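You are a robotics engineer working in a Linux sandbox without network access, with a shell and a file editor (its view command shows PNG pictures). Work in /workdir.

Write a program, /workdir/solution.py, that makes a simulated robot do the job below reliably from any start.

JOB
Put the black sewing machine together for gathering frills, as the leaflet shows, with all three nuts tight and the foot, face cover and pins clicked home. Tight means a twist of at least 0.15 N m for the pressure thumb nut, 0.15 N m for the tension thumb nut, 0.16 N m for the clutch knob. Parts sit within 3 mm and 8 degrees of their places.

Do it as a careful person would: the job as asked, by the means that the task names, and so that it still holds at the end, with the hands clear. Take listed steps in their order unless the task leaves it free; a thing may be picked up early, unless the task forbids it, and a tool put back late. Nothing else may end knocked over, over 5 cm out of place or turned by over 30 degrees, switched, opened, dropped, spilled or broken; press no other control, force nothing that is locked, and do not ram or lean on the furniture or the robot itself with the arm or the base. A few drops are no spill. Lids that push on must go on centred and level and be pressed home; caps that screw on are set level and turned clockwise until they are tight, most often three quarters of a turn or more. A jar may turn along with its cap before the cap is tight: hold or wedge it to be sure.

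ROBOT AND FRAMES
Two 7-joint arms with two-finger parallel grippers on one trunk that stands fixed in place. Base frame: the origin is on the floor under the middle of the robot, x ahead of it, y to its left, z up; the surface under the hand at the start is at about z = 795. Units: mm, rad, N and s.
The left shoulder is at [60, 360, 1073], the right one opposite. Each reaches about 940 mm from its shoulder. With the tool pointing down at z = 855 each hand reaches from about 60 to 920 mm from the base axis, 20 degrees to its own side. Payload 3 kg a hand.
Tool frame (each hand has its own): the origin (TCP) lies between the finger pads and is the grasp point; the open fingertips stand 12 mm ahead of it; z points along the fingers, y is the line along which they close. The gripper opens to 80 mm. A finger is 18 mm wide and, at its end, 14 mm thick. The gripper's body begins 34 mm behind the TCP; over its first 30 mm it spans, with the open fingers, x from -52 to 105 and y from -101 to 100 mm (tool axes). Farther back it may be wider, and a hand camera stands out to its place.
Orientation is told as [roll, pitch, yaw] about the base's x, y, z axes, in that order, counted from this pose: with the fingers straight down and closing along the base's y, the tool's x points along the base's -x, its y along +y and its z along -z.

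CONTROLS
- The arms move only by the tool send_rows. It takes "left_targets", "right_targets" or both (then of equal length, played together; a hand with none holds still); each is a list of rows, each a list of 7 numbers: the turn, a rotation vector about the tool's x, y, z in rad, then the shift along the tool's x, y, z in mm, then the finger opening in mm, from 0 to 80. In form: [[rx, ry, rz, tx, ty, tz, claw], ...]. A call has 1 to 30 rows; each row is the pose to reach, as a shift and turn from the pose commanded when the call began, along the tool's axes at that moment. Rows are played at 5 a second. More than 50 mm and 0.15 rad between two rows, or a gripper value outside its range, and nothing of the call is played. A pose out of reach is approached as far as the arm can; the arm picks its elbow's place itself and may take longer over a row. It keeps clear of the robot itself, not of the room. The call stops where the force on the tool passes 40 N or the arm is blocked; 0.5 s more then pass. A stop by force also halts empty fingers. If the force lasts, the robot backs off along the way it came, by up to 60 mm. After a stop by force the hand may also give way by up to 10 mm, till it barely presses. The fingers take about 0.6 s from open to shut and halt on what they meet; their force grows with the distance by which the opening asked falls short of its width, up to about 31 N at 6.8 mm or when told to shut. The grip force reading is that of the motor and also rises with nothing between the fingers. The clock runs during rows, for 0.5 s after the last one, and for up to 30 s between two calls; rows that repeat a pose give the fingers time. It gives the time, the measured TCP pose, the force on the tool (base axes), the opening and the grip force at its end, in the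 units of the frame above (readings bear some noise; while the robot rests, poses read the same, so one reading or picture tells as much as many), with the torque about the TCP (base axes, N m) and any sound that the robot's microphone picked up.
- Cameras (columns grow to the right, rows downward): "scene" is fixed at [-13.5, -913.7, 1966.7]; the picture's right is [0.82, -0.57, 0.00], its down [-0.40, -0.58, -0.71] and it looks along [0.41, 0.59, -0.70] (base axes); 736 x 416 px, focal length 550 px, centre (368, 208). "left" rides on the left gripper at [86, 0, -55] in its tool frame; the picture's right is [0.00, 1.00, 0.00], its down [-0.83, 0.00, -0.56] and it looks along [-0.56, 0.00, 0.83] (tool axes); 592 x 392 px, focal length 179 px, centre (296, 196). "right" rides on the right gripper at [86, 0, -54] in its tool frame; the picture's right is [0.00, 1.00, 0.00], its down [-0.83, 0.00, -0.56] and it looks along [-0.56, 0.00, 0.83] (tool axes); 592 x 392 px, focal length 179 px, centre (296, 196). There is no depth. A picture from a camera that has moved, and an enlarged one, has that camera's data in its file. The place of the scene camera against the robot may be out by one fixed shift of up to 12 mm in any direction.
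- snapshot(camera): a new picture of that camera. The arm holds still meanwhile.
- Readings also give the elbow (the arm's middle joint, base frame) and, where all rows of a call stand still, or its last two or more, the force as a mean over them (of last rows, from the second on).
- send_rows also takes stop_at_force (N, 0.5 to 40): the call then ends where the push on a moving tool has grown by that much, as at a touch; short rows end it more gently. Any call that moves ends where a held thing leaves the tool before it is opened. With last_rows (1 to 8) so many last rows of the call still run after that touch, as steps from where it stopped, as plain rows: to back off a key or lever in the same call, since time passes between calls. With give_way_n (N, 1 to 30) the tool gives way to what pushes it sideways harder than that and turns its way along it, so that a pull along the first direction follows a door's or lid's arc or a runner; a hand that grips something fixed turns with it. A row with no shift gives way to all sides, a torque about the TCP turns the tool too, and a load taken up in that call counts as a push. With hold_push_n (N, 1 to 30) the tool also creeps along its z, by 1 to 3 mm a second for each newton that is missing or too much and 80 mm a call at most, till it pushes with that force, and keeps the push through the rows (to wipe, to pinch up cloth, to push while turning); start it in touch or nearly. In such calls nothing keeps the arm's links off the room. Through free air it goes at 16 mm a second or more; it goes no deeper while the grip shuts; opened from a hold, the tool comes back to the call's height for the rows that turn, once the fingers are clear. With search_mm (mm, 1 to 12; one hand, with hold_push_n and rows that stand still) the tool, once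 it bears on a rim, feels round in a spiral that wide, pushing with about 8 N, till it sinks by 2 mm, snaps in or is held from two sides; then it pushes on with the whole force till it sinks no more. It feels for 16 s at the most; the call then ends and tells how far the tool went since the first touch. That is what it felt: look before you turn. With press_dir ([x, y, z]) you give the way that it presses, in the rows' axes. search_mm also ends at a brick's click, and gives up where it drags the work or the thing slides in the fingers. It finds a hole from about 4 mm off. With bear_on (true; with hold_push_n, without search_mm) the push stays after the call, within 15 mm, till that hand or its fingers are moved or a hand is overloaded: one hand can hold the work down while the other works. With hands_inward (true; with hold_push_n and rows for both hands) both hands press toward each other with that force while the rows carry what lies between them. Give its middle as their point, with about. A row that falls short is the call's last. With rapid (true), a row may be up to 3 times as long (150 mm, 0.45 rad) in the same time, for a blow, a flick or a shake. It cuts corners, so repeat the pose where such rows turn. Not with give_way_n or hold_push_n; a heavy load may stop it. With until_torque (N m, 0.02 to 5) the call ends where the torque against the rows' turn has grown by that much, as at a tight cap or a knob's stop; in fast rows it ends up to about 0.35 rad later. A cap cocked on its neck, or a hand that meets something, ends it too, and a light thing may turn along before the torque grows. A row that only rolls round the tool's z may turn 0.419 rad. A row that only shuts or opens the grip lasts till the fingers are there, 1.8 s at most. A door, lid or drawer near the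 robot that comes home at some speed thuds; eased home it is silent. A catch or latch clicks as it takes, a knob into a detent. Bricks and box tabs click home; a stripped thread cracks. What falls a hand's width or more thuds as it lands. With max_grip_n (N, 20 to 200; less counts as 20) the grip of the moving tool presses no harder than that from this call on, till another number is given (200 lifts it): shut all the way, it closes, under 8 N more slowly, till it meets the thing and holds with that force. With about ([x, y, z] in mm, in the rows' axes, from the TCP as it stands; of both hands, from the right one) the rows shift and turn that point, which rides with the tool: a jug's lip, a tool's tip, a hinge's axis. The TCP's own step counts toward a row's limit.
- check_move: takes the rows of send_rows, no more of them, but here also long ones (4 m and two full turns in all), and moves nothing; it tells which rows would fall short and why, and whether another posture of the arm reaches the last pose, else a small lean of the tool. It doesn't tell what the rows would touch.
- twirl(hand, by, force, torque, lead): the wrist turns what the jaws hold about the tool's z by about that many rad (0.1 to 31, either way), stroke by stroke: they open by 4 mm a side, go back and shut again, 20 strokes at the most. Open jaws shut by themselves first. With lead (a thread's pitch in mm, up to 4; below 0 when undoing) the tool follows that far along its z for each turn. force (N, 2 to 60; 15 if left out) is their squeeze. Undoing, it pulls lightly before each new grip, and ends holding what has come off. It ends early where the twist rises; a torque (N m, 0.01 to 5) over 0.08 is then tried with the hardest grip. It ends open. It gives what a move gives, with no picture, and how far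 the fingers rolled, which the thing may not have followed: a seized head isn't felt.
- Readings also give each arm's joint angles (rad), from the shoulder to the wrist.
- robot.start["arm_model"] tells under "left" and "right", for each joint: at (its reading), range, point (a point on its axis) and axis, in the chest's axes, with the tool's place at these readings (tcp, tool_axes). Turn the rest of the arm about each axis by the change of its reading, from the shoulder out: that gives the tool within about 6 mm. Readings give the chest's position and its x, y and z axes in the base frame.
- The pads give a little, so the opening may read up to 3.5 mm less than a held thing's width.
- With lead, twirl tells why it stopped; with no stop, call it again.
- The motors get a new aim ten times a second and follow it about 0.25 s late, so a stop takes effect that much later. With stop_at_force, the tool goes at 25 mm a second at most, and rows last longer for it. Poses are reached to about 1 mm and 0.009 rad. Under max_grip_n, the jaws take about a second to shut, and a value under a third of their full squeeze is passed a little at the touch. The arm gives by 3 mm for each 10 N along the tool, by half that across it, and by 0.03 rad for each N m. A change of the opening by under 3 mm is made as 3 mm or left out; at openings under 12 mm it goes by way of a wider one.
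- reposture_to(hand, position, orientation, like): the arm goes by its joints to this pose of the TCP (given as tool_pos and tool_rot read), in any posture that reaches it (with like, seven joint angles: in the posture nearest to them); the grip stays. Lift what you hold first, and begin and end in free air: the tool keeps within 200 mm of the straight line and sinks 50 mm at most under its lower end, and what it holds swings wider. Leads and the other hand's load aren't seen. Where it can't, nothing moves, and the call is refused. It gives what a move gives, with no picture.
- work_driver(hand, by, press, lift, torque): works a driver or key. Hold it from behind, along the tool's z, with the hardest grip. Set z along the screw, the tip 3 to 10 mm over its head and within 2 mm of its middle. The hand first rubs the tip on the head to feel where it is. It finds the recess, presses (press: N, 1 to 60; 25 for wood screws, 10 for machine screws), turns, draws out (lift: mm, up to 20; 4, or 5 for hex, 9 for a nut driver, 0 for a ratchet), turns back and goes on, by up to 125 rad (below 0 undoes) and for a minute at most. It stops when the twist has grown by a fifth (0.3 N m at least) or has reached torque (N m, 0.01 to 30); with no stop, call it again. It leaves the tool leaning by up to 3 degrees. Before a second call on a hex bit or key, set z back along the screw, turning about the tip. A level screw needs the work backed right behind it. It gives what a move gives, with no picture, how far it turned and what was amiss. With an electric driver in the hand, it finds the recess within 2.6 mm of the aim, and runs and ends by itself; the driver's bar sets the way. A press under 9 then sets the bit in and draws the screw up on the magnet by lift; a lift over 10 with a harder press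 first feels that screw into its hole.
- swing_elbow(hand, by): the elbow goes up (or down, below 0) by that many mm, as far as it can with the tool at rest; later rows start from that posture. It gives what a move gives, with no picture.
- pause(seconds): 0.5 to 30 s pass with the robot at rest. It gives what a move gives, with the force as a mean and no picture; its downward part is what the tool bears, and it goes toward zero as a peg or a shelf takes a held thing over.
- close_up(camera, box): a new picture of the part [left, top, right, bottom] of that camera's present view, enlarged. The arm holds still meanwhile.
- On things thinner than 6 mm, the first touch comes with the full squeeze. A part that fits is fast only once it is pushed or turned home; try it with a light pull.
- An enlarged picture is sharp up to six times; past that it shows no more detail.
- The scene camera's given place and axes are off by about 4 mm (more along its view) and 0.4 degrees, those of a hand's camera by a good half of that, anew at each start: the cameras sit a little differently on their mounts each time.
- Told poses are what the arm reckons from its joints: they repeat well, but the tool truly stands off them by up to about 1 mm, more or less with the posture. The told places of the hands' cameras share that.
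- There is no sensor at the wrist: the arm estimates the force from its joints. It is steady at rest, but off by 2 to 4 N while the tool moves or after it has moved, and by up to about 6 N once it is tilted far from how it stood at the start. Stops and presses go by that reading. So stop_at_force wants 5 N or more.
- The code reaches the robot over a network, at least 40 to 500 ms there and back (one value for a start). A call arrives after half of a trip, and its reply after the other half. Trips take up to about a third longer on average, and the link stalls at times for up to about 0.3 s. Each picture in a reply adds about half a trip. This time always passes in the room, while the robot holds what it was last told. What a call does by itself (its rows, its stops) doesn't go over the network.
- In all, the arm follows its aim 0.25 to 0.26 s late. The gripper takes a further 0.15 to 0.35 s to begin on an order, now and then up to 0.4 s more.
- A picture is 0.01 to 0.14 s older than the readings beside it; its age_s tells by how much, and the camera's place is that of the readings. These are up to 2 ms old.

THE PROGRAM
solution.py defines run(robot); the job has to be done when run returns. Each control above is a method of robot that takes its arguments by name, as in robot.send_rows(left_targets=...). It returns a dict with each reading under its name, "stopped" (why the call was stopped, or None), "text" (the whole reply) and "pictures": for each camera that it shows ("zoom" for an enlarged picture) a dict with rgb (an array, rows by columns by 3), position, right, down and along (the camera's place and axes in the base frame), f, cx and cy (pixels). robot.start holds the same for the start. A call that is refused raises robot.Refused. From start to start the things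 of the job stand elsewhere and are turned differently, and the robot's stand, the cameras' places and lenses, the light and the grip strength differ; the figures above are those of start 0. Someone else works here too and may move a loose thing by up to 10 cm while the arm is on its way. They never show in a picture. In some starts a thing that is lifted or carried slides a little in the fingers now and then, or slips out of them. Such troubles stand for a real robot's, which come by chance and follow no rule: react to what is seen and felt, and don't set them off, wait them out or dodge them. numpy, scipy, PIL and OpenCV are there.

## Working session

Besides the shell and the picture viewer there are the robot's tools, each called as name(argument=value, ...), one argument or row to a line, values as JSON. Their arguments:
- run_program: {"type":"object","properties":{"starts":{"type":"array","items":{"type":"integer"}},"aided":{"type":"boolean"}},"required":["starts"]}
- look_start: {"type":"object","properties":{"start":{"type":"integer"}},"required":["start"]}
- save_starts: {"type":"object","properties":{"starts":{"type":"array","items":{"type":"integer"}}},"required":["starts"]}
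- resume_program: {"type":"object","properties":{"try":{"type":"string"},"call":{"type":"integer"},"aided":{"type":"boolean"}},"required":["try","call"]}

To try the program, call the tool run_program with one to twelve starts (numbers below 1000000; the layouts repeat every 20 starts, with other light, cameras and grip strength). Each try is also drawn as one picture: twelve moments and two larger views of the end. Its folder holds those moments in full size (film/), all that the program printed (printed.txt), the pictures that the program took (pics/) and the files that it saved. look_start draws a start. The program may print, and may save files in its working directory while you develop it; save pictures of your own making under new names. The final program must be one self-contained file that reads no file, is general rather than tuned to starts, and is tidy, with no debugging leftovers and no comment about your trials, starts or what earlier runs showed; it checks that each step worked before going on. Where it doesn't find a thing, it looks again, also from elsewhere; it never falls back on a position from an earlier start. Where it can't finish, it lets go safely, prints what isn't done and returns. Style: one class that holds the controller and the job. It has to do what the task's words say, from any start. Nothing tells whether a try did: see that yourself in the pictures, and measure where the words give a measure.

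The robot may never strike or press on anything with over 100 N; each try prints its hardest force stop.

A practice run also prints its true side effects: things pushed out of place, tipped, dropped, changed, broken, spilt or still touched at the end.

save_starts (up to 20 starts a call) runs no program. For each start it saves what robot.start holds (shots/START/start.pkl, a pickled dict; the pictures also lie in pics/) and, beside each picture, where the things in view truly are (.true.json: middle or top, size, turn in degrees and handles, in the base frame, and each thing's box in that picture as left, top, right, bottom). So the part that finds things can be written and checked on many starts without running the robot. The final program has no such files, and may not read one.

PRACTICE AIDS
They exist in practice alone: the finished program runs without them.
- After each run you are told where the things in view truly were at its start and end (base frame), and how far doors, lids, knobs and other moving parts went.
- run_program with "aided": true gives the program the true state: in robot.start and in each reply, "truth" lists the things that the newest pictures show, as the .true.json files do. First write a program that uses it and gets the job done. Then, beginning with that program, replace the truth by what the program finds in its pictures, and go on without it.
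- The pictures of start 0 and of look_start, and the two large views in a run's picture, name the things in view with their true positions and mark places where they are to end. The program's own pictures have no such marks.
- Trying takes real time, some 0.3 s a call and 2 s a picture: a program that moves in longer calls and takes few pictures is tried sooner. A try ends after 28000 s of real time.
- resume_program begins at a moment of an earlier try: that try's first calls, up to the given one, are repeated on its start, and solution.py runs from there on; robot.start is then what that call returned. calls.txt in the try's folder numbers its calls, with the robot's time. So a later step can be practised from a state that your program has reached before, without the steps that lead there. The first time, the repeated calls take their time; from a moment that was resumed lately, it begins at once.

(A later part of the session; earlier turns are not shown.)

run_program(
  starts=[0,20,40,60],
  aided=true,
)

```text
start 0: the program ran to its end; ended at 65 s after 39 calls; force stops 1, the hardest at 40 N; side effects: none; picture: runs/015_start0/film.png
truly, at the start (base frame, mm): bobbin case middle [321.0, 368.0, 745.0], turned 137.0 degrees; wound bobbin middle [806.0, 244.0, 746.0], turned -155.0 degrees; bobbin cover plate middle [397.0, 456.0, 747.0], turned 64.0 degrees; tension disc middle [572.0, 473.0, 758.0], turned -58.0 degrees; tension disc middle [601.0, 426.0, 758.0], turned -58.0 degrees; short spring middle [575.0, -246.0, 746.0], turned 179.0 degrees; spoked hand wheel middle [459.0, -256.0, 754.0], turned -177.0 degrees; clutch washer middle [630.0, 379.0, 758.0], turned -58.0 degrees; spool felt middle [623.0, 504.0, 758.0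], turned -58.0 degrees; cotton reel middle [633.0, -201.0, 761.0], turned -52.0 degrees; spool felt middle [652.0, 458.0, 758.0], turned -58.0 degrees; cotton reel middle [783.0, -57.0, 761.0], turned 154.0 degrees; gathering foot middle [351.0, 225.0, 756.0], turned -128.0 degrees; face cover middle [443.0, 362.0, 751.0], turned -9.0 degrees; pressure thumb nut middle [564.0, -192.0, 748.0], turned 31.0 degrees; tension thumb nut middle [340.0, -86.0, 746.0], turned -176.0 degrees
truly, at the end (base frame, mm): bobbin case middle [321.0, 368.0, 745.0], turned 137.0 degrees; wound bobbin middle [806.0, 244.0, 746.0], turned -155.0 degrees; bobbin cover plate middle [397.0, 456.0, 747.0], turned 64.0 degrees; tension disc middle [572.0, 473.0, 758.0], turned -58.0 degrees; tension disc middle [601.0, 426.0, 758.0], turned -58.0 degrees; short spring middle [575.0, -246.0, 746.0], turned 179.0 degrees; spoked hand wheel middle [459.0, -256.0, 754.0], turned -177.0 degrees; clutch washer middle [630.0, 379.0, 758.0], turned -58.0 degrees; spool felt middle [623.0, 504.0, 758.0], turned -58.0 degrees; cotton reel middle [633.0, -201.0, 761.0], turned -52.0 degrees; spool felt middle [652.0, 458.0, 758.0], turned -58.0 degrees; cotton reel middle [783.0, -57.0, 761.0], turned 154.0 degrees; gathering foot middle [496.0, 163.0, 816.0], turned -93.0 degrees; face cover middle [443.0, 362.0, 751.0], turned -9.0 degrees; pressure thumb nut middle [564.0, -192.0, 748.0], turned 31.0 degrees; tension thumb nut middle [340.0, -86.0, 746.0], turned -176.0 degrees
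0 [{'name': 'bobbin case', 'centre': [321.0, 368.0, 745.0], 'size': [31.0, 31.0, 11.0], 'yaw': 137.0, 'tilt': 0, 'foot_top_z': [740.0, 751.0]}, {'name': 'wound bobbin', 'centre': [806.0, 244.0, 746.0], 'size': [19.0, 20.0, 12.0], 'yaw': -155.0, 'tilt': 0, 'foot_top_z': [740.0, 751.0]}]
PICK foot 2.7610807362924286 [ 0.28 -0.11  0.18  2.95  0.07  0.31 -0.27]
  #2 4.3 send_r l p=[-92.2, 413.8, 431.3] F=[0.1, -0.1, 0.1] M=0.07 o=28.5/0.1  
  #5 9.8 send_r l p=[-181.4, 149.0, -32.6] F=[0.0, -0.5, 0.0] M=0.07 o=28.5/0.0  8 
  #6 11.3 send_r l p=[-181.5, 149.0, -32.6] F=[-0.2, -0.6, 0.1] M=0.07 o=13.3/30.9  
BRING 3.1496072056742666 [ 0.13  0.    0.16  2.66 -0.    0.48  0.11]
  #11 19.4 send_r l p=[-76.2, 171.8, 27.3] F=[1.3, -0.3, 0.0] M=0.40 o=13.3/31.2 STOP 6 
   depth -0.7
  #12 20.9 send_r l p=[-76.2, 171.8, 27.3] F=[1.4, -0.2, -0.2] M=0.42 o=25.5/0.0  
   pic 15
      TRUTH gathering foot [-84.6 173.7  15.7] [18.0, 32.0, 32.0] -100.0 90 [-0.3 31.7]
  #18 30.2 send_r r p=[-231.4, -430.2, 513.0] F=[-1.0, 0.9, -1.4] M=0.20 o=26.2/0.0  
6.524886131086864 [ 1.83  0.98 -0.83  1.69 -0.22  0.6   1.67] [73.33 43.33  4.97 -9.78  3.37]
   pic 21
  #22 39.4 send_r r p=[-83.3, 173.9, 22.1] F=[-0.9, -1.9, 2.1] M=0.23 o=26.2/0.0  8 
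  #23 41.0 send_r r p=[-82.4, 173.5, 21.9] F=[-1.0, -2.4, 1.7] M=0.22 o=13.3/31.1  
  #26 44.9 send_r r p=[-41.9, 78.3, 21.7] F=[-4.6, -2.3, 0.3] M=0.44 o=13.3/30.9 STOP 
      >> stopped in row 2 (right hand): the force on the tool passed its limit at 40 N (the readings are from after the stop); the commanded pose is now the measured one
   pic 27
      TRUTH gathering foot [-43.6  78.7  15.7] [18.0, 32.0, 32.0] -90.0 91 [-0.3 31.7]
== CHECKPOINT foot1 call 27
  #28 46.9 send_r r p=[-42.0, 78.5, 21.7] F=[-4.0, -2.8, -0.6] M=0.59 o=13.3/30.8 STOP 6 
   depth -0.3
  #29 48.7 send_r r p=[-42.9, 78.6, 21.6] F=[-4.0, -3.3, -1.4] M=0.58 o=80.2/0.0  
   pic 31
      TRUTH gathering foot [-43.6  78.7  15.7] [18.0, 32.0, 32.0] -90.0 90 [-0.3 31.7]
== CHECKPOINT foot2 call 32
  #33 54.7 send_r r p=[-30.4, 124.4, 21.2] F=[-1.5, -3.1, 1.1] M=0.32 o=80.2/0.1  6 
   depth 12.6
   pic 34
      TRUTH gathering foot [-43.6  92.7  15.7] [18.0, 32.0, 32.0] -93.0 90 [-0.3 31.7]
  #35 59.1 send_r r p=[-14.2, 124.5, 22.6] F=[-1.7, -1.6, 0.6] M=0.25 o=80.2/0.1  6 
   depth -3.6
   pic 36
  #37 63.2 send_r r p=[-11.1, 125.9, 21.4] F=[-25.2, -7.0, -0.5] M=1.11 o=80.2/0.1  26 [-0.71, 0.0, 0.71] 
   depth -6.7
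   pic 39

start 20: the program ran to its end; ended at 262 s after 120 calls; force stops 0; side effects: none; picture: runs/015_start20/film.png
truly, at the start (base frame, mm): bobbin case middle [321.0, 368.0, 745.0], turned 137.0 degrees; wound bobbin middle [806.0, 244.0, 746.0], turned -155.0 degrees; bobbin cover plate middle [397.0, 456.0, 747.0], turned 64.0 degrees; long spring middle [678.0, 174.0, 749.0], turned 141.0 degrees; tension disc middle [572.0, 473.0, 758.0], turned -58.0 degrees; tension disc middle [601.0, 426.0, 758.0], turned -58.0 degrees; short spring middle [575.0, -246.0, 746.0], turned 179.0 degrees; spoked hand wheel middle [459.0, -256.0, 754.0], turned -177.0 degrees; clutch washer middle [630.0, 379.0, 758.0], turned -58.0 degrees; spool felt middle [623.0, 504.0, 758.0], turned -58.0 degrees; cotton reel middle [633.0, -201.0, 761.0], turned -52.0 degrees; spool felt middle [652.0, 458.0, 758.0], turned -58.0 degrees; cotton reel middle [783.0, -57.0, 761.0], turned 154.0 degrees; gathering foot middle [351.0, 225.0, 756.0], turned -128.0 degrees; face cover middle [443.0, 362.0, 751.0], turned -9.0 degrees; pressure thumb nut middle [564.0, -192.0, 748.0], turned 31.0 degrees
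truly, at the end (base frame, mm): bobbin case middle [321.0, 368.0, 745.0], turned 137.0 degrees; wound bobbin middle [806.0, 244.0, 746.0], turned -155.0 degrees; bobbin cover plate middle [397.0, 456.0, 747.0], turned 64.0 degrees; long spring middle [678.0, 174.0, 749.0], turned 141.0 degrees; tension disc middle [491.0, 143.0, 917.0], turned -90.0 degrees; tension disc middle [507.0, 143.0, 917.0], turned 89.0 degrees; short spring middle [459.0, 142.0, 806.0], turned -87.0 degrees; spoked hand wheel middle [459.0, -256.0, 754.0], turned -177.0 degrees; clutch washer middle [630.0, 379.0, 758.0], turned -58.0 degrees; spool felt middle [623.0, 504.0, 758.0], turned -58.0 degrees; cotton reel middle [633.0, -201.0, 761.0], turned -52.0 degrees; spool felt middle [652.0, 458.0, 758.0], turned -58.0 degrees; cotton reel middle [783.0, -57.0, 761.0], turned 154.0 degrees; gathering foot middle [351.0, 225.0, 756.0], turned -128.0 degrees; face cover middle [443.0, 362.0, 751.0], turned -9.0 degrees; pressure thumb nut middle [564.0, -192.0, 748.0], turned 31.0 degrees
 reposture_to it found no way there; nothing moved
  #34 59.1 send_r l p=[32.6, 403.4, -33.5] F=[1.1, -3.7, 1.2] M=0.61 o=40.3/0.1  8 
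  #35 60.6 send_r l p=[32.4, 403.3, -33.5] F=[0.3, -3.4, 1.7] M=0.53 o=25.2/32.1  
BRING 7.4968171069787015 [-0.89 -0.58  1.92  2.79 -2.06  1.03 -1.43]
  #53 87.0 send_r l p=[-57.3, 72.6, 117.8] F=[0.0, -3.6, -2.8] M=0.30 o=25.2/32.1 STOP 6 
   depth 12.35
  #54 88.5 send_r l p=[-57.3, 72.6, 117.7] F=[-1.2, -2.1, -1.3] M=0.25 o=30.2/0.0  
   pic 57
      TRUTH tension disc [-48.6  72.7 116.7] [26.0, 26.0, 4.0] -90.0 90 [102.7 131.7]
      TRUTH tension disc [-32.6  72.7 116.7] [26.0, 26.0, 4.0] 89.0 90 [ 99.7 134.7]
PICK short 4.916571186726465 [-0.29  0.4   0.48  2.29 -0.37  0.52 -1.1 ]
  #62 102.8 send_r r p=[-231.4, -430.2, 512.8] F=[0.4, 0.7, 0.9] M=0.19 o=30.2/0.0  
  #66 110.1 send_r r p=[36.1, -317.2, -45.8] F=[1.0, -0.9, 1.3] M=0.10 o=30.2/0.0  8 
  #67 111.6 send_r r p=[35.9, -317.5, -46.0] F=[0.7, -0.5, 0.7] M=0.17 o=15.1/31.3  
BRING 6.716105938009195 [ 0.79  0.61  0.48  2.11 -2.03  1.62 -0.53]
   pic 80
      TRUTH short spring [-74.6  71.7 114.7] [16.0, 16.0, 12.0] -90.0 90 [107.7 122.7]
  #81 134.3 send_r r p=[-79.4, 72.6, 117.4] F=[5.0, -1.7, 0.6] M=0.14 o=15.1/32.3 STOP 6 
   depth 26.45
  #82 135.7 send_r r p=[-79.3, 72.5, 118.1] F=[5.2, -2.3, 0.3] M=0.20 o=20.2/0.1  
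      >> heard: thud
   pic 85
      TRUTH short spring [-80.6  71.7   5.7] [16.0, 16.0, 12.0] -87.0 180 [-0.3 11.7]
PICK tnut 3.6328532770654 [ 0.3   0.09  0.44  2.75 -0.12  0.32 -2.81]
  #86 139.2 send_r r p=[-113.8, 71.8, 117.6] F=[6.0, -3.0, 1.3] M=0.28 o=40.3/0.0  
  #90 146.5 send_r r p=[-200.2, -155.8, -45.2] F=[0.8, -0.2, 0.6] M=0.05 o=40.3/0.1  8 
  #91 148.0 send_r r p=[-200.1, -155.9, -45.2] F=[0.4, -0.2, 0.4] M=0.04 o=25.7/32.1  
BRING 6.692023920668462 [ 0.75  0.63  0.52  2.12 -2.04  1.65  1.03]
   pic 112
  #113 175.4 send_r r p=[-72.1, 72.6, 117.8] F=[4.4, -2.5, -0.5] M=0.27 o=25.7/32.3 STOP 6 
   depth 7.15
== CHECKPOINT tnut0 call 113
  #114 203.4 twirl r p=[-71.3, 73.0, 117.6] F=[6.0, -2.1, -0.4] M=0.15 o=40.8/0.0  6.3 15 0.25 1.0 
      >> fingers rolled: 6.301
      >> strokes: 3
6.35
   pic 115
  #116 232.3 twirl r p=[-70.4, 72.7, 117.7] F=[5.6, -2.0, -0.6] M=0.15 o=40.8/0.0  6.3 15 0.25 1.0 
      >> fingers rolled: 6.301
      >> strokes: 3
5.45
   pic 117
  #118 262.1 twirl r p=[-69.8, 72.9, 117.8] F=[5.7, -1.3, -0.8] M=0.26 o=40.8/0.1  6.3 15 0.25 1.0 
      >> fingers rolled: 6.301
      >> strokes: 3
4.75
   pic 119

start 40: the program crashed; ended at 33 s after 22 calls; force stops 0; side effects: none; picture: runs/015_start40/film.png
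truly, at the start (base frame, mm): bobbin case middle [321.0, 368.0, 745.0], turned 137.0 degrees; wound bobbin middle [806.0, 244.0, 746.0], turned -155.0 degrees; bobbin cover plate middle [397.0, 456.0, 747.0], turned 64.0 degrees; tension disc middle [572.0, 473.0, 758.0], turned -58.0 degrees; tension disc middle [601.0, 426.0, 758.0], turned -58.0 degrees; short spring middle [575.0, -246.0, 746.0], turned 179.0 degrees; spoked hand wheel middle [459.0, -256.0, 754.0], turned -177.0 degrees; clutch washer middle [630.0, 379.0, 758.0], turned -58.0 degrees; spool felt middle [623.0, 504.0, 758.0], turned -58.0 degrees; cotton reel middle [633.0, -201.0, 761.0], turned -52.0 degrees; spool felt middle [652.0, 458.0, 758.0], turned -58.0 degrees; cotton reel middle [783.0, -57.0, 761.0], turned 154.0 degrees; gathering foot middle [351.0, 225.0, 756.0], turned -128.0 degrees; face cover middle [443.0, 362.0, 751.0], turned -9.0 degrees; pressure thumb nut middle [564.0, -192.0, 748.0], turned 31.0 degrees; tension thumb nut middle [340.0, -86.0, 746.0], turned -176.0 degrees
truly, at the end (base frame, mm): bobbin case middle [321.0, 368.0, 745.0], turned 137.0 degrees; wound bobbin middle [806.0, 244.0, 746.0], turned -155.0 degrees; bobbin cover plate middle [397.0, 456.0, 747.0], turned 64.0 degrees; tension disc middle [572.0, 473.0, 758.0], turned -58.0 degrees; tension disc middle [601.0, 426.0, 758.0], turned -58.0 degrees; short spring middle [575.0, -246.0, 746.0], turned 179.0 degrees; spoked hand wheel middle [459.0, -256.0, 754.0], turned -177.0 degrees; clutch washer middle [630.0, 379.0, 758.0], turned -58.0 degrees; spool felt middle [623.0, 504.0, 758.0], turned -58.0 degrees; cotton reel middle [633.0, -201.0, 761.0], turned -52.0 degrees; spool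 felt middle [652.0, 458.0, 758.0], turned -58.0 degrees; cotton reel middle [783.0, -57.0, 761.0], turned 154.0 degrees; gathering foot middle [351.0, 225.0, 756.0], turned -128.0 degrees; face cover middle [443.0, 362.0, 751.0], turned -9.0 degrees; pressure thumb nut middle [564.0, -192.0, 748.0], turned 31.0 degrees; tension thumb nut middle [340.0, -86.0, 746.0], turned -176.0 degrees
red one
  #8 14.6 send_r l p=[142.8, 115.3, 27.1] F=[1.8, -0.1, 1.6] M=0.23 o=0.0/26.1  
  #9 16.4 send_r l p=[143.9, 114.8, 6.6] F=[1.9, 1.0, 1.4] M=0.28 o=0.0/26.5 STOP 
      >> the left forearm leant on something, up to 29 N
      >> stopped in row 7 (left hand): the arm was blocked; the commanded pose is now the measured one
  #10 17.3 send_r l p=[143.1, 113.1, 9.2] F=[1.5, 0.5, -0.5] M=0.22 o=0.0/26.7 STOP 
      >> the left forearm leant on something, up to 21 N
      >> stopped in row 2 (left hand): the arm was blocked; the commanded pose is now the measured one
BRING 6.198915241582572 [-0.06 -0.08  0.47  2.12  0.04  1.09  0.39]
   pic 15
  #16 26.7 send_r l p=[0.6, 74.0, 250.0] F=[1.6, -0.1, 2.2] M=0.19 o=0.0/26.6 STOP 6 
   depth 27.0
  #17 28.1 send_r l p=[0.8, 74.9, 250.1] F=[1.9, -0.4, 1.9] M=0.28 o=4.0/0.0  
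   pic 20
PICK pnut inf None
  #22 33.5 send_r r p=[-231.2, -430.3, 513.1] F=[-0.5, -1.0, 0.0] M=0.20 o=38.5/0.0  
Traceback (most recent call last):
  File "solution.py", line 37, in run
    G=J.grasp(3); J.pick(h,'pnut',G,24); J.bring(h,shift(0,74,222),G,range(0,360,45),50)
                  ~~~~~~^^^^^^^^^^^^^^^
  File "/workdir/mech.py", line 43, in pick
    s.grip(h,claw); s.travel(h,q); s.move(h,shift(z=12)@way[1]); s.move(h,way[1],step=4,stop_at_force=8)
                    ~~~~~~~~^^^^^
  File "/workdir/job.py", line 333, in travel
    path = self.route(hand, goal)
  File "/workdir/job.py", line 274, in route
    ends = self.gap(hand, [start, goal])
  File "/workdir/job.py", line 206, in gap
    arm, radii, tools = self.arm_balls(hand, q)
                        ~~~~~~~~~~~~~~^^^^^^^^^
  File "/workdir/job.py", line 198, in arm_balls
    arm, links = self.arms[hand], self.links(hand, q)
                                  ~~~~~~~~~~^^^^^^^^^
  File "/workdir/job.py", line 133, in links
    angle = (np.atleast_2d(q) - arm["at"])[..., None, None]
             ~~~~~~~~~~~~~^^^
ValueError: setting an array element with a sequence. The requested array has an inhomogeneous shape after 1 dimensions. The detected shape was (2,) + inhomogeneous part.

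start 60: the program ran to its end; ended at 137 s after 76 calls; force stops 0; side effects: none; picture: runs/015_start60/film.png
truly, at the start (base frame, mm): bobbin case middle [321.0, 368.0, 745.0], turned 137.0 degrees; wound bobbin middle [806.0, 244.0, 746.0], turned -155.0 degrees; bobbin cover plate middle [397.0, 456.0, 747.0], turned 64.0 degrees; long spring middle [678.0, 174.0, 749.0], turned 141.0 degrees; tension disc middle [572.0, 472.0, 758.0], turned -58.0 degrees; tension disc middle [601.0, 426.0, 758.0], turned -58.0 degrees; short spring middle [575.0, -246.0, 746.0], turned 179.0 degrees; spoked hand wheel middle [459.0, -256.0, 754.0], turned -177.0 degrees; clutch washer middle [630.0, 379.0, 758.0], turned -58.0 degrees; spool felt middle [623.0, 504.0, 758.0], turned -58.0 degrees; cotton reel middle [633.0, -201.0, 761.0], turned -52.0 degrees; spool felt middle [652.0, 458.0, 758.0], turned -58.0 degrees; cotton reel middle [783.0, -57.0, 761.0], turned 154.0 degrees; gathering foot middle [352.0, 225.0, 756.0], turned -128.0 degrees; face cover middle [443.0, 362.0, 751.0], turned -9.0 degrees; pressure thumb nut middle [564.0, -192.0, 748.0], turned 31.0 degrees
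truly, at the end (base frame, mm): bobbin case middle [321.0, 368.0, 745.0], turned 137.0 degrees; wound bobbin middle [806.0, 244.0, 746.0], turned -155.0 degrees; bobbin cover plate middle [397.0, 456.0, 747.0], turned 64.0 degrees; long spring middle [678.0, 174.0, 749.0], turned 141.0 degrees; tension disc middle [572.0, 474.0, 758.0], turned -59.0 degrees; tension disc middle [600.0, 427.0, 758.0], turned -59.0 degrees; short spring middle [575.0, -246.0, 746.0], turned 179.0 degrees; spoked hand wheel middle [459.0, -256.0, 754.0], turned -177.0 degrees; clutch washer middle [629.0, 380.0, 758.0], turned -59.0 degrees; spool felt middle [622.0, 505.0, 758.0], turned -59.0 degrees; cotton reel middle [540.0, 53.0, 1020.0], turned -53.0 degrees; spool felt middle [540.0, 54.0, 997.0], turned -148.0 degrees; cotton reel middle [783.0, -57.0, 761.0], turned 154.0 degrees; gathering foot middle [352.0, 225.0, 756.0], turned -128.0 degrees; face cover middle [443.0, 362.0, 751.0], turned -9.0 degrees; pressure thumb nut middle [564.0, -192.0, 748.0], turned 31.0 degrees
[-2.7, 3.4, 26.8] M=0.13 o=4.9/33.8  26 [-0.0, -0.0, 1.0] 
      >> heard: snap
   depth 6.7
  #17 30.6 send_r l p=[2.6, -16.3, 244.1] F=[-1.7, 0.6, -0.5] M=0.29 o=10.1/0.0  
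   pic 20
PICK pin2 0.3428043054315731 [-0.03  0.51 -0.02  1.9   0.01  0.73 -0.06]
  #21 35.0 send_r l p=[-1.4, -17.2, 262.0] F=[-2.5, -0.7, -2.4] M=0.30 o=19.9/0.1  
  #25 42.8 send_r l p=[151.8, 321.3, 9.9] F=[-1.0, 1.4, -0.1] M=0.17 o=19.9/0.1  8 
  #26 44.5 send_r l p=[151.6, 321.0, 10.2] F=[0.0, 0.5, -0.3] M=0.33 o=4.9/33.7  
   pic 29
BRING 0.3460021483267245 [ 0.33  0.19  0.36  1.83 -0.07  1.14  0.71]
   pic 33
  #34 57.3 send_r l p=[-0.1, -84.2, 249.9] F=[-0.6, 1.2, -0.9] M=0.23 o=4.9/34.5 STOP 6 
   depth 12.9
  #35 61.1 send_r l p=[1.1, -84.7, 244.0] F=[-3.6, 2.3, 25.4] M=0.19 o=5.2/34.1  26 [-0.0, -0.0, 1.0] 
      >> heard: snap
   depth 7.0
  #36 63.6 send_r l p=[1.1, -83.9, 244.2] F=[-2.3, -1.6, -0.3] M=0.27 o=10.1/0.0  
   pic 39
== CHECKPOINT pins call 39
PICK felt1 2.5681820398067243 [-0.12  0.48 -0.04  2.03  0.03  0.63  1.39]
  #40 68.1 send_r l p=[-1.4, -84.2, 262.0] F=[0.7, 0.0, -1.6] M=0.06 o=42.0/0.0  
  #44 76.4 send_r l p=[112.6, 387.1, -33.7] F=[-0.7, 0.6, 0.0] M=0.19 o=42.0/0.0  8 
  #45 78.5 send_r l p=[112.5, 386.8, -33.8] F=[-1.6, 1.0, -0.1] M=0.21 o=27.6/34.0  
BRING 4.00306654338752 [ 0.25  0.06  0.33  1.96 -0.02  1.13  0.58]
   pic 51
      TRUTH spool felt [  1.4 -17.3 253.7] [28.0, 29.0, 4.0] -148.0 5 [249.7 257.7]
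  #52 93.5 send_r l p=[0.5, -17.2, 216.3] F=[0.0, -0.6, -0.4] M=0.15 o=27.6/34.2 STOP 6 
   depth 10.3
  #53 95.8 send_r l p=[0.1, -17.9, 216.6] F=[-0.2, -1.5, -2.1] M=0.13 o=32.9/0.1  
   pic 56
      TRUTH spool felt [  0.4 -16.3 196.7] [28.0, 29.0, 4.0] -148.0 0 [194.7 198.7]
PICK reel1 5.639465912884092 [ 2.25 -1.29 -1.75  1.95 -1.37  1.31  1.01]
  #58 103.3 send_r r p=[-231.5, -430.5, 512.6] F=[0.3, 0.3, -0.1] M=0.11 o=45.1/0.1  
  #62 112.3 send_r r p=[93.0, -271.4, -24.2] F=[0.3, -0.3, -0.4] M=0.17 o=45.1/0.1  8 
  #63 114.4 send_r r p=[92.9, -271.5, -24.2] F=[0.5, 0.2, 0.5] M=0.18 o=30.1/34.2  
BRING 0.9375988078698765 [ 0.95  0.24 -0.27  1.64  0.07  1.26  0.67]
   pic 71
      TRUTH cotton reel [  1.4 -17.3 271.7] [30.0, 32.0, 42.0] -53.0 1 [249.7 292.7]
  #72 131.9 send_r r p=[-0.6, -17.1, 234.6] F=[-0.4, 0.9, 1.2] M=0.14 o=30.1/33.7 STOP 6 
   depth -0.4
  #73 133.4 send_r r p=[-0.5, -17.2, 234.6] F=[-0.7, 1.0, 1.1] M=0.15 o=35.3/0.2  
   pic 76
      TRUTH cotton reel [  0.4 -17.3 219.7] [30.0, 32.0, 42.0] -53.0 0 [198.7 240.7]
```

```bash
cd /workdir; ls; ls runs; wc -l src/*.py mech.py harness.py solution.py; cat solution.py
```

```text
M.pkl
P0.pkl
Q0.pkl
__pycache__
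ba.py
build.sh
dev.py
feas.py
feas2.py
feas3.py
feas4.py
geo.py
harness.py
job.py
last.sh
lay.py
mech.py
mosaic.py
pics
pics.py
resume.txt
runs
shots
solution.py
src
start0
v
002_start0
003_start4
004_start0
005_start0
006_start0
007_start0
008_start0
009_start0
010_start0
011_start0
012_start0
012_start1
012_start2
012_start3
012_start4
012_start5
013_start0
014_start0
015_start0
015_start20
015_start40
015_start60
   60 src/a_head.py
   23 src/b_const.py
  278 src/c_motion.py
   65 mech.py
   48 harness.py
   56 solution.py
  530 total
import sys; sys.path.insert(0,'/workdir')
from mech import *
def run(robot):
  J=begin(Mech,robot,1); J.setup(); h='left'; M=J.machine; k=int(os.getcwd().split('start')[-1]); print(k,robot.start['truth'][:2] if isinstance(robot.start['truth'],list) else '')
  J.park('right'); Mp=lambda *p:apply(M,p)
  if k==0:
    J.put('foot',shift(358.3,219.3,740)@turn(Z,-38))
    spot=shift(-76,172,0)@turn(Z,-10)
    G=J.grasp(16,0); J.pick(h,'foot',G,14,angles=(0,)); J.bring(h,spot,G,[0],50)
    J.move(h,J.at(8)); J.down(h,-3); J.release(h,12); J.zoom(h,apply(M@spot,(0,0,16)),60)
    P=M@spot; h='right'; J.park('left'); J.grip(h,26)
    G=shift(-7,0,22)@turn(Y,-45)@DOWN
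    c,way,q=J.choose(h,[[P@shift(-30,0,30)@G,P@G,M@shift(-60,77.3,0)@G,M@shift(-26,77.3,0)@G,M@shift(-8,124,0)@G]],need=-100); print(c,q,J.box_gap(*J.hand_balls(h,way,fingers=False),J.obstacles()))
    J.travel(h,q); J.zoom(h,apply(P,(0,0,16)),60)
    J.move(h,way[1],step=10,stop_at_force=8); J.grip(h,0); 
    J.move(h,shift(z=3)@way[1]); J.move(h,shift(z=3)@way[2]); J.move(h,M@shift(-27,77.3,2)@G); J.zoom(h,Mp(-20,77,30),60); checkpoint(J,'foot1')
    J.home=M@shift(-27,77.3,0)@G; J.axis=Z; J.down(h,-3,step=1); J.grip(h,80)
    J.move(h,M@shift(-50,77.3,2)@G); J.zoom(h,Mp(-20,77,30),60)
    F=turn(Y,-45)@DOWN@shift(9,47.2,-12)
    J.move(h,M@shift(-40,77.3,20)@F); J.home=M@shift(-3,77.3,20)@F; J.axis=-X; checkpoint(J,'foot2')
    J.down(h,12,step=2); J.zoom(h,Mp(-5,77,20),60); J.down(h,-3,step=1); J.zoom(h,Mp(-5,77,20),60); J.push(h,26,15); J.move(h,J.at(30)); J.zoom(h,Mp(-5,77,20),60)
  if k==20:
    G=J.grasp(-1)
    for n,x in (('disc1',-30),('disc2',-34)):
        J.pick(h,n,G,26); J.bring(h,shift(x,72.2,117.7)@FRONT,G,[0,90,180,270],60)
        J.move(h,J.at(38)); J.down(h,-3,step=2.5); J.release(h)
    J.zoom(h,Mp(-45,72,118),60); J.park(h); h='right'
    G=J.grasp(3); J.pick(h,'short',G,16); J.bring(h,shift(-38,72.2,117.7)@FRONT,G,[0,90,180,270],60)
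    J.move(h,J.at(30)); J.zoom(h,Mp(-65,72,118),60); J.down(h,-3,step=2); J.release(h); J.zoom(h,Mp(-45,72,118),60)
    G=J.grasp(3); J.pick(h,'tnut',G,26); J.bring(h,shift(-50,72.2,117.7)@FRONT,G,[0,90,180,270],50)
    J.move(h,J.at(19)); J.zoom(h,Mp(-65,72,118),60); J.down(h,-3,step=1); checkpoint(J,'tnut0')
    for i in range(3):
        J.call('twirl',hand=h,by=6.3,force=15,torque=0.25,lead=1.0); print(J.depth(h)); J.zoom(h,Mp(-55,72,118),60)
  if k==40:
    G=J.grasp(8); J.pick(h,'long',G,13); J.bring(h,shift(0,74,203),G,range(0,360,45),60)
    J.move(h,J.at(38)); J.zoom(h,Mp(0,74,235),60); J.down(h,-3,step=2); J.release(h); J.zoom(h,Mp(0,74,220),60); J.park(h); h='right'
    G=J.grasp(3); J.pick(h,'pnut',G,24); J.bring(h,shift(0,74,222),G,range(0,360,45),50)
    J.move(h,J.at(20)); J.zoom(h,Mp(0,74,235),60); J.down(h,-3,step=1); checkpoint(J,'pnut0'); J.zoom(h,Mp(0,74,230),60)
    for i in range(2):
        J.call('twirl',hand=h,by=9.4,force=15,torque=0.25,lead=1.5); print(J.depth(h)); J.zoom(h,Mp(0,74,230),60)
    J.claw[h]=J.now[h+'_opening']; J.load[h]=np.zeros((0,4)); J.move(h,J.away)
    G=J.grasp(18); J.pick(h,'wheel',G,33); J.inhand(h,120); J.bring(h,shift(0,-185,147.2)@RIGHT,G,[0,90,180,270],80)
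    J.move(h,J.at(52)); J.zoom(h,Mp(0,-235,147),80); J.down(h,-3,step=2); J.release(h); J.zoom(h,Mp(0,-215,147),80)
    G=J.grasp(3); J.pick(h,'knob',G,44); J.bring(h,shift(0,-217,147.2)@RIGHT,G,[0,90,180,270],60)
    J.move(h,J.at(20)); J.zoom(h,Mp(0,-235,147),80); J.down(h,-3,step=1); checkpoint(J,'knob0')
    for i in range(2):
        J.call('twirl',hand=h,by=9.4,force=15,torque=0.25,lead=1.5); print(J.depth(h)); J.zoom(h,Mp(0,-225,147),80)
  if k==60:
    for n,y in (('pin1',-17),('pin2',-83.5)):
        G=J.grasp(42); J.pick(h,n,G,6,up=60); J.inhand(h,80,30); J.bring(h,shift(0,y,183),G,range(0,360,45),40)
        J.move(h,J.at(18)); J.zoom(h,Mp(0,y,205),70); J.down(h,-5,step=1); J.push(h,26,15); J.release(h); J.zoom(h,Mp(0,y,220),80)
    checkpoint(J,'pins')
    G=J.grasp(-1); J.pick(h,'felt1',G,28); J.bring(h,shift(0,-17,195),G,range(0,360,45),80)
    J.move(h,J.at(55)); J.zoom(h,Mp(0,-17,245),70); J.down(h,5,step=2); J.release(h); J.zoom(h,Mp(0,-17,220),80); J.park(h); h='right'
    G=J.grasp(24); J.pick(h,'reel1',G,31); J.bring(h,shift(0,-17,199),G,range(0,360,45),80)
    J.move(h,J.at(50)); J.zoom(h,Mp(0,-17,245),70); J.down(h,-3,step=2); J.release(h); J.zoom(h,Mp(0,-17,220),80)
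```

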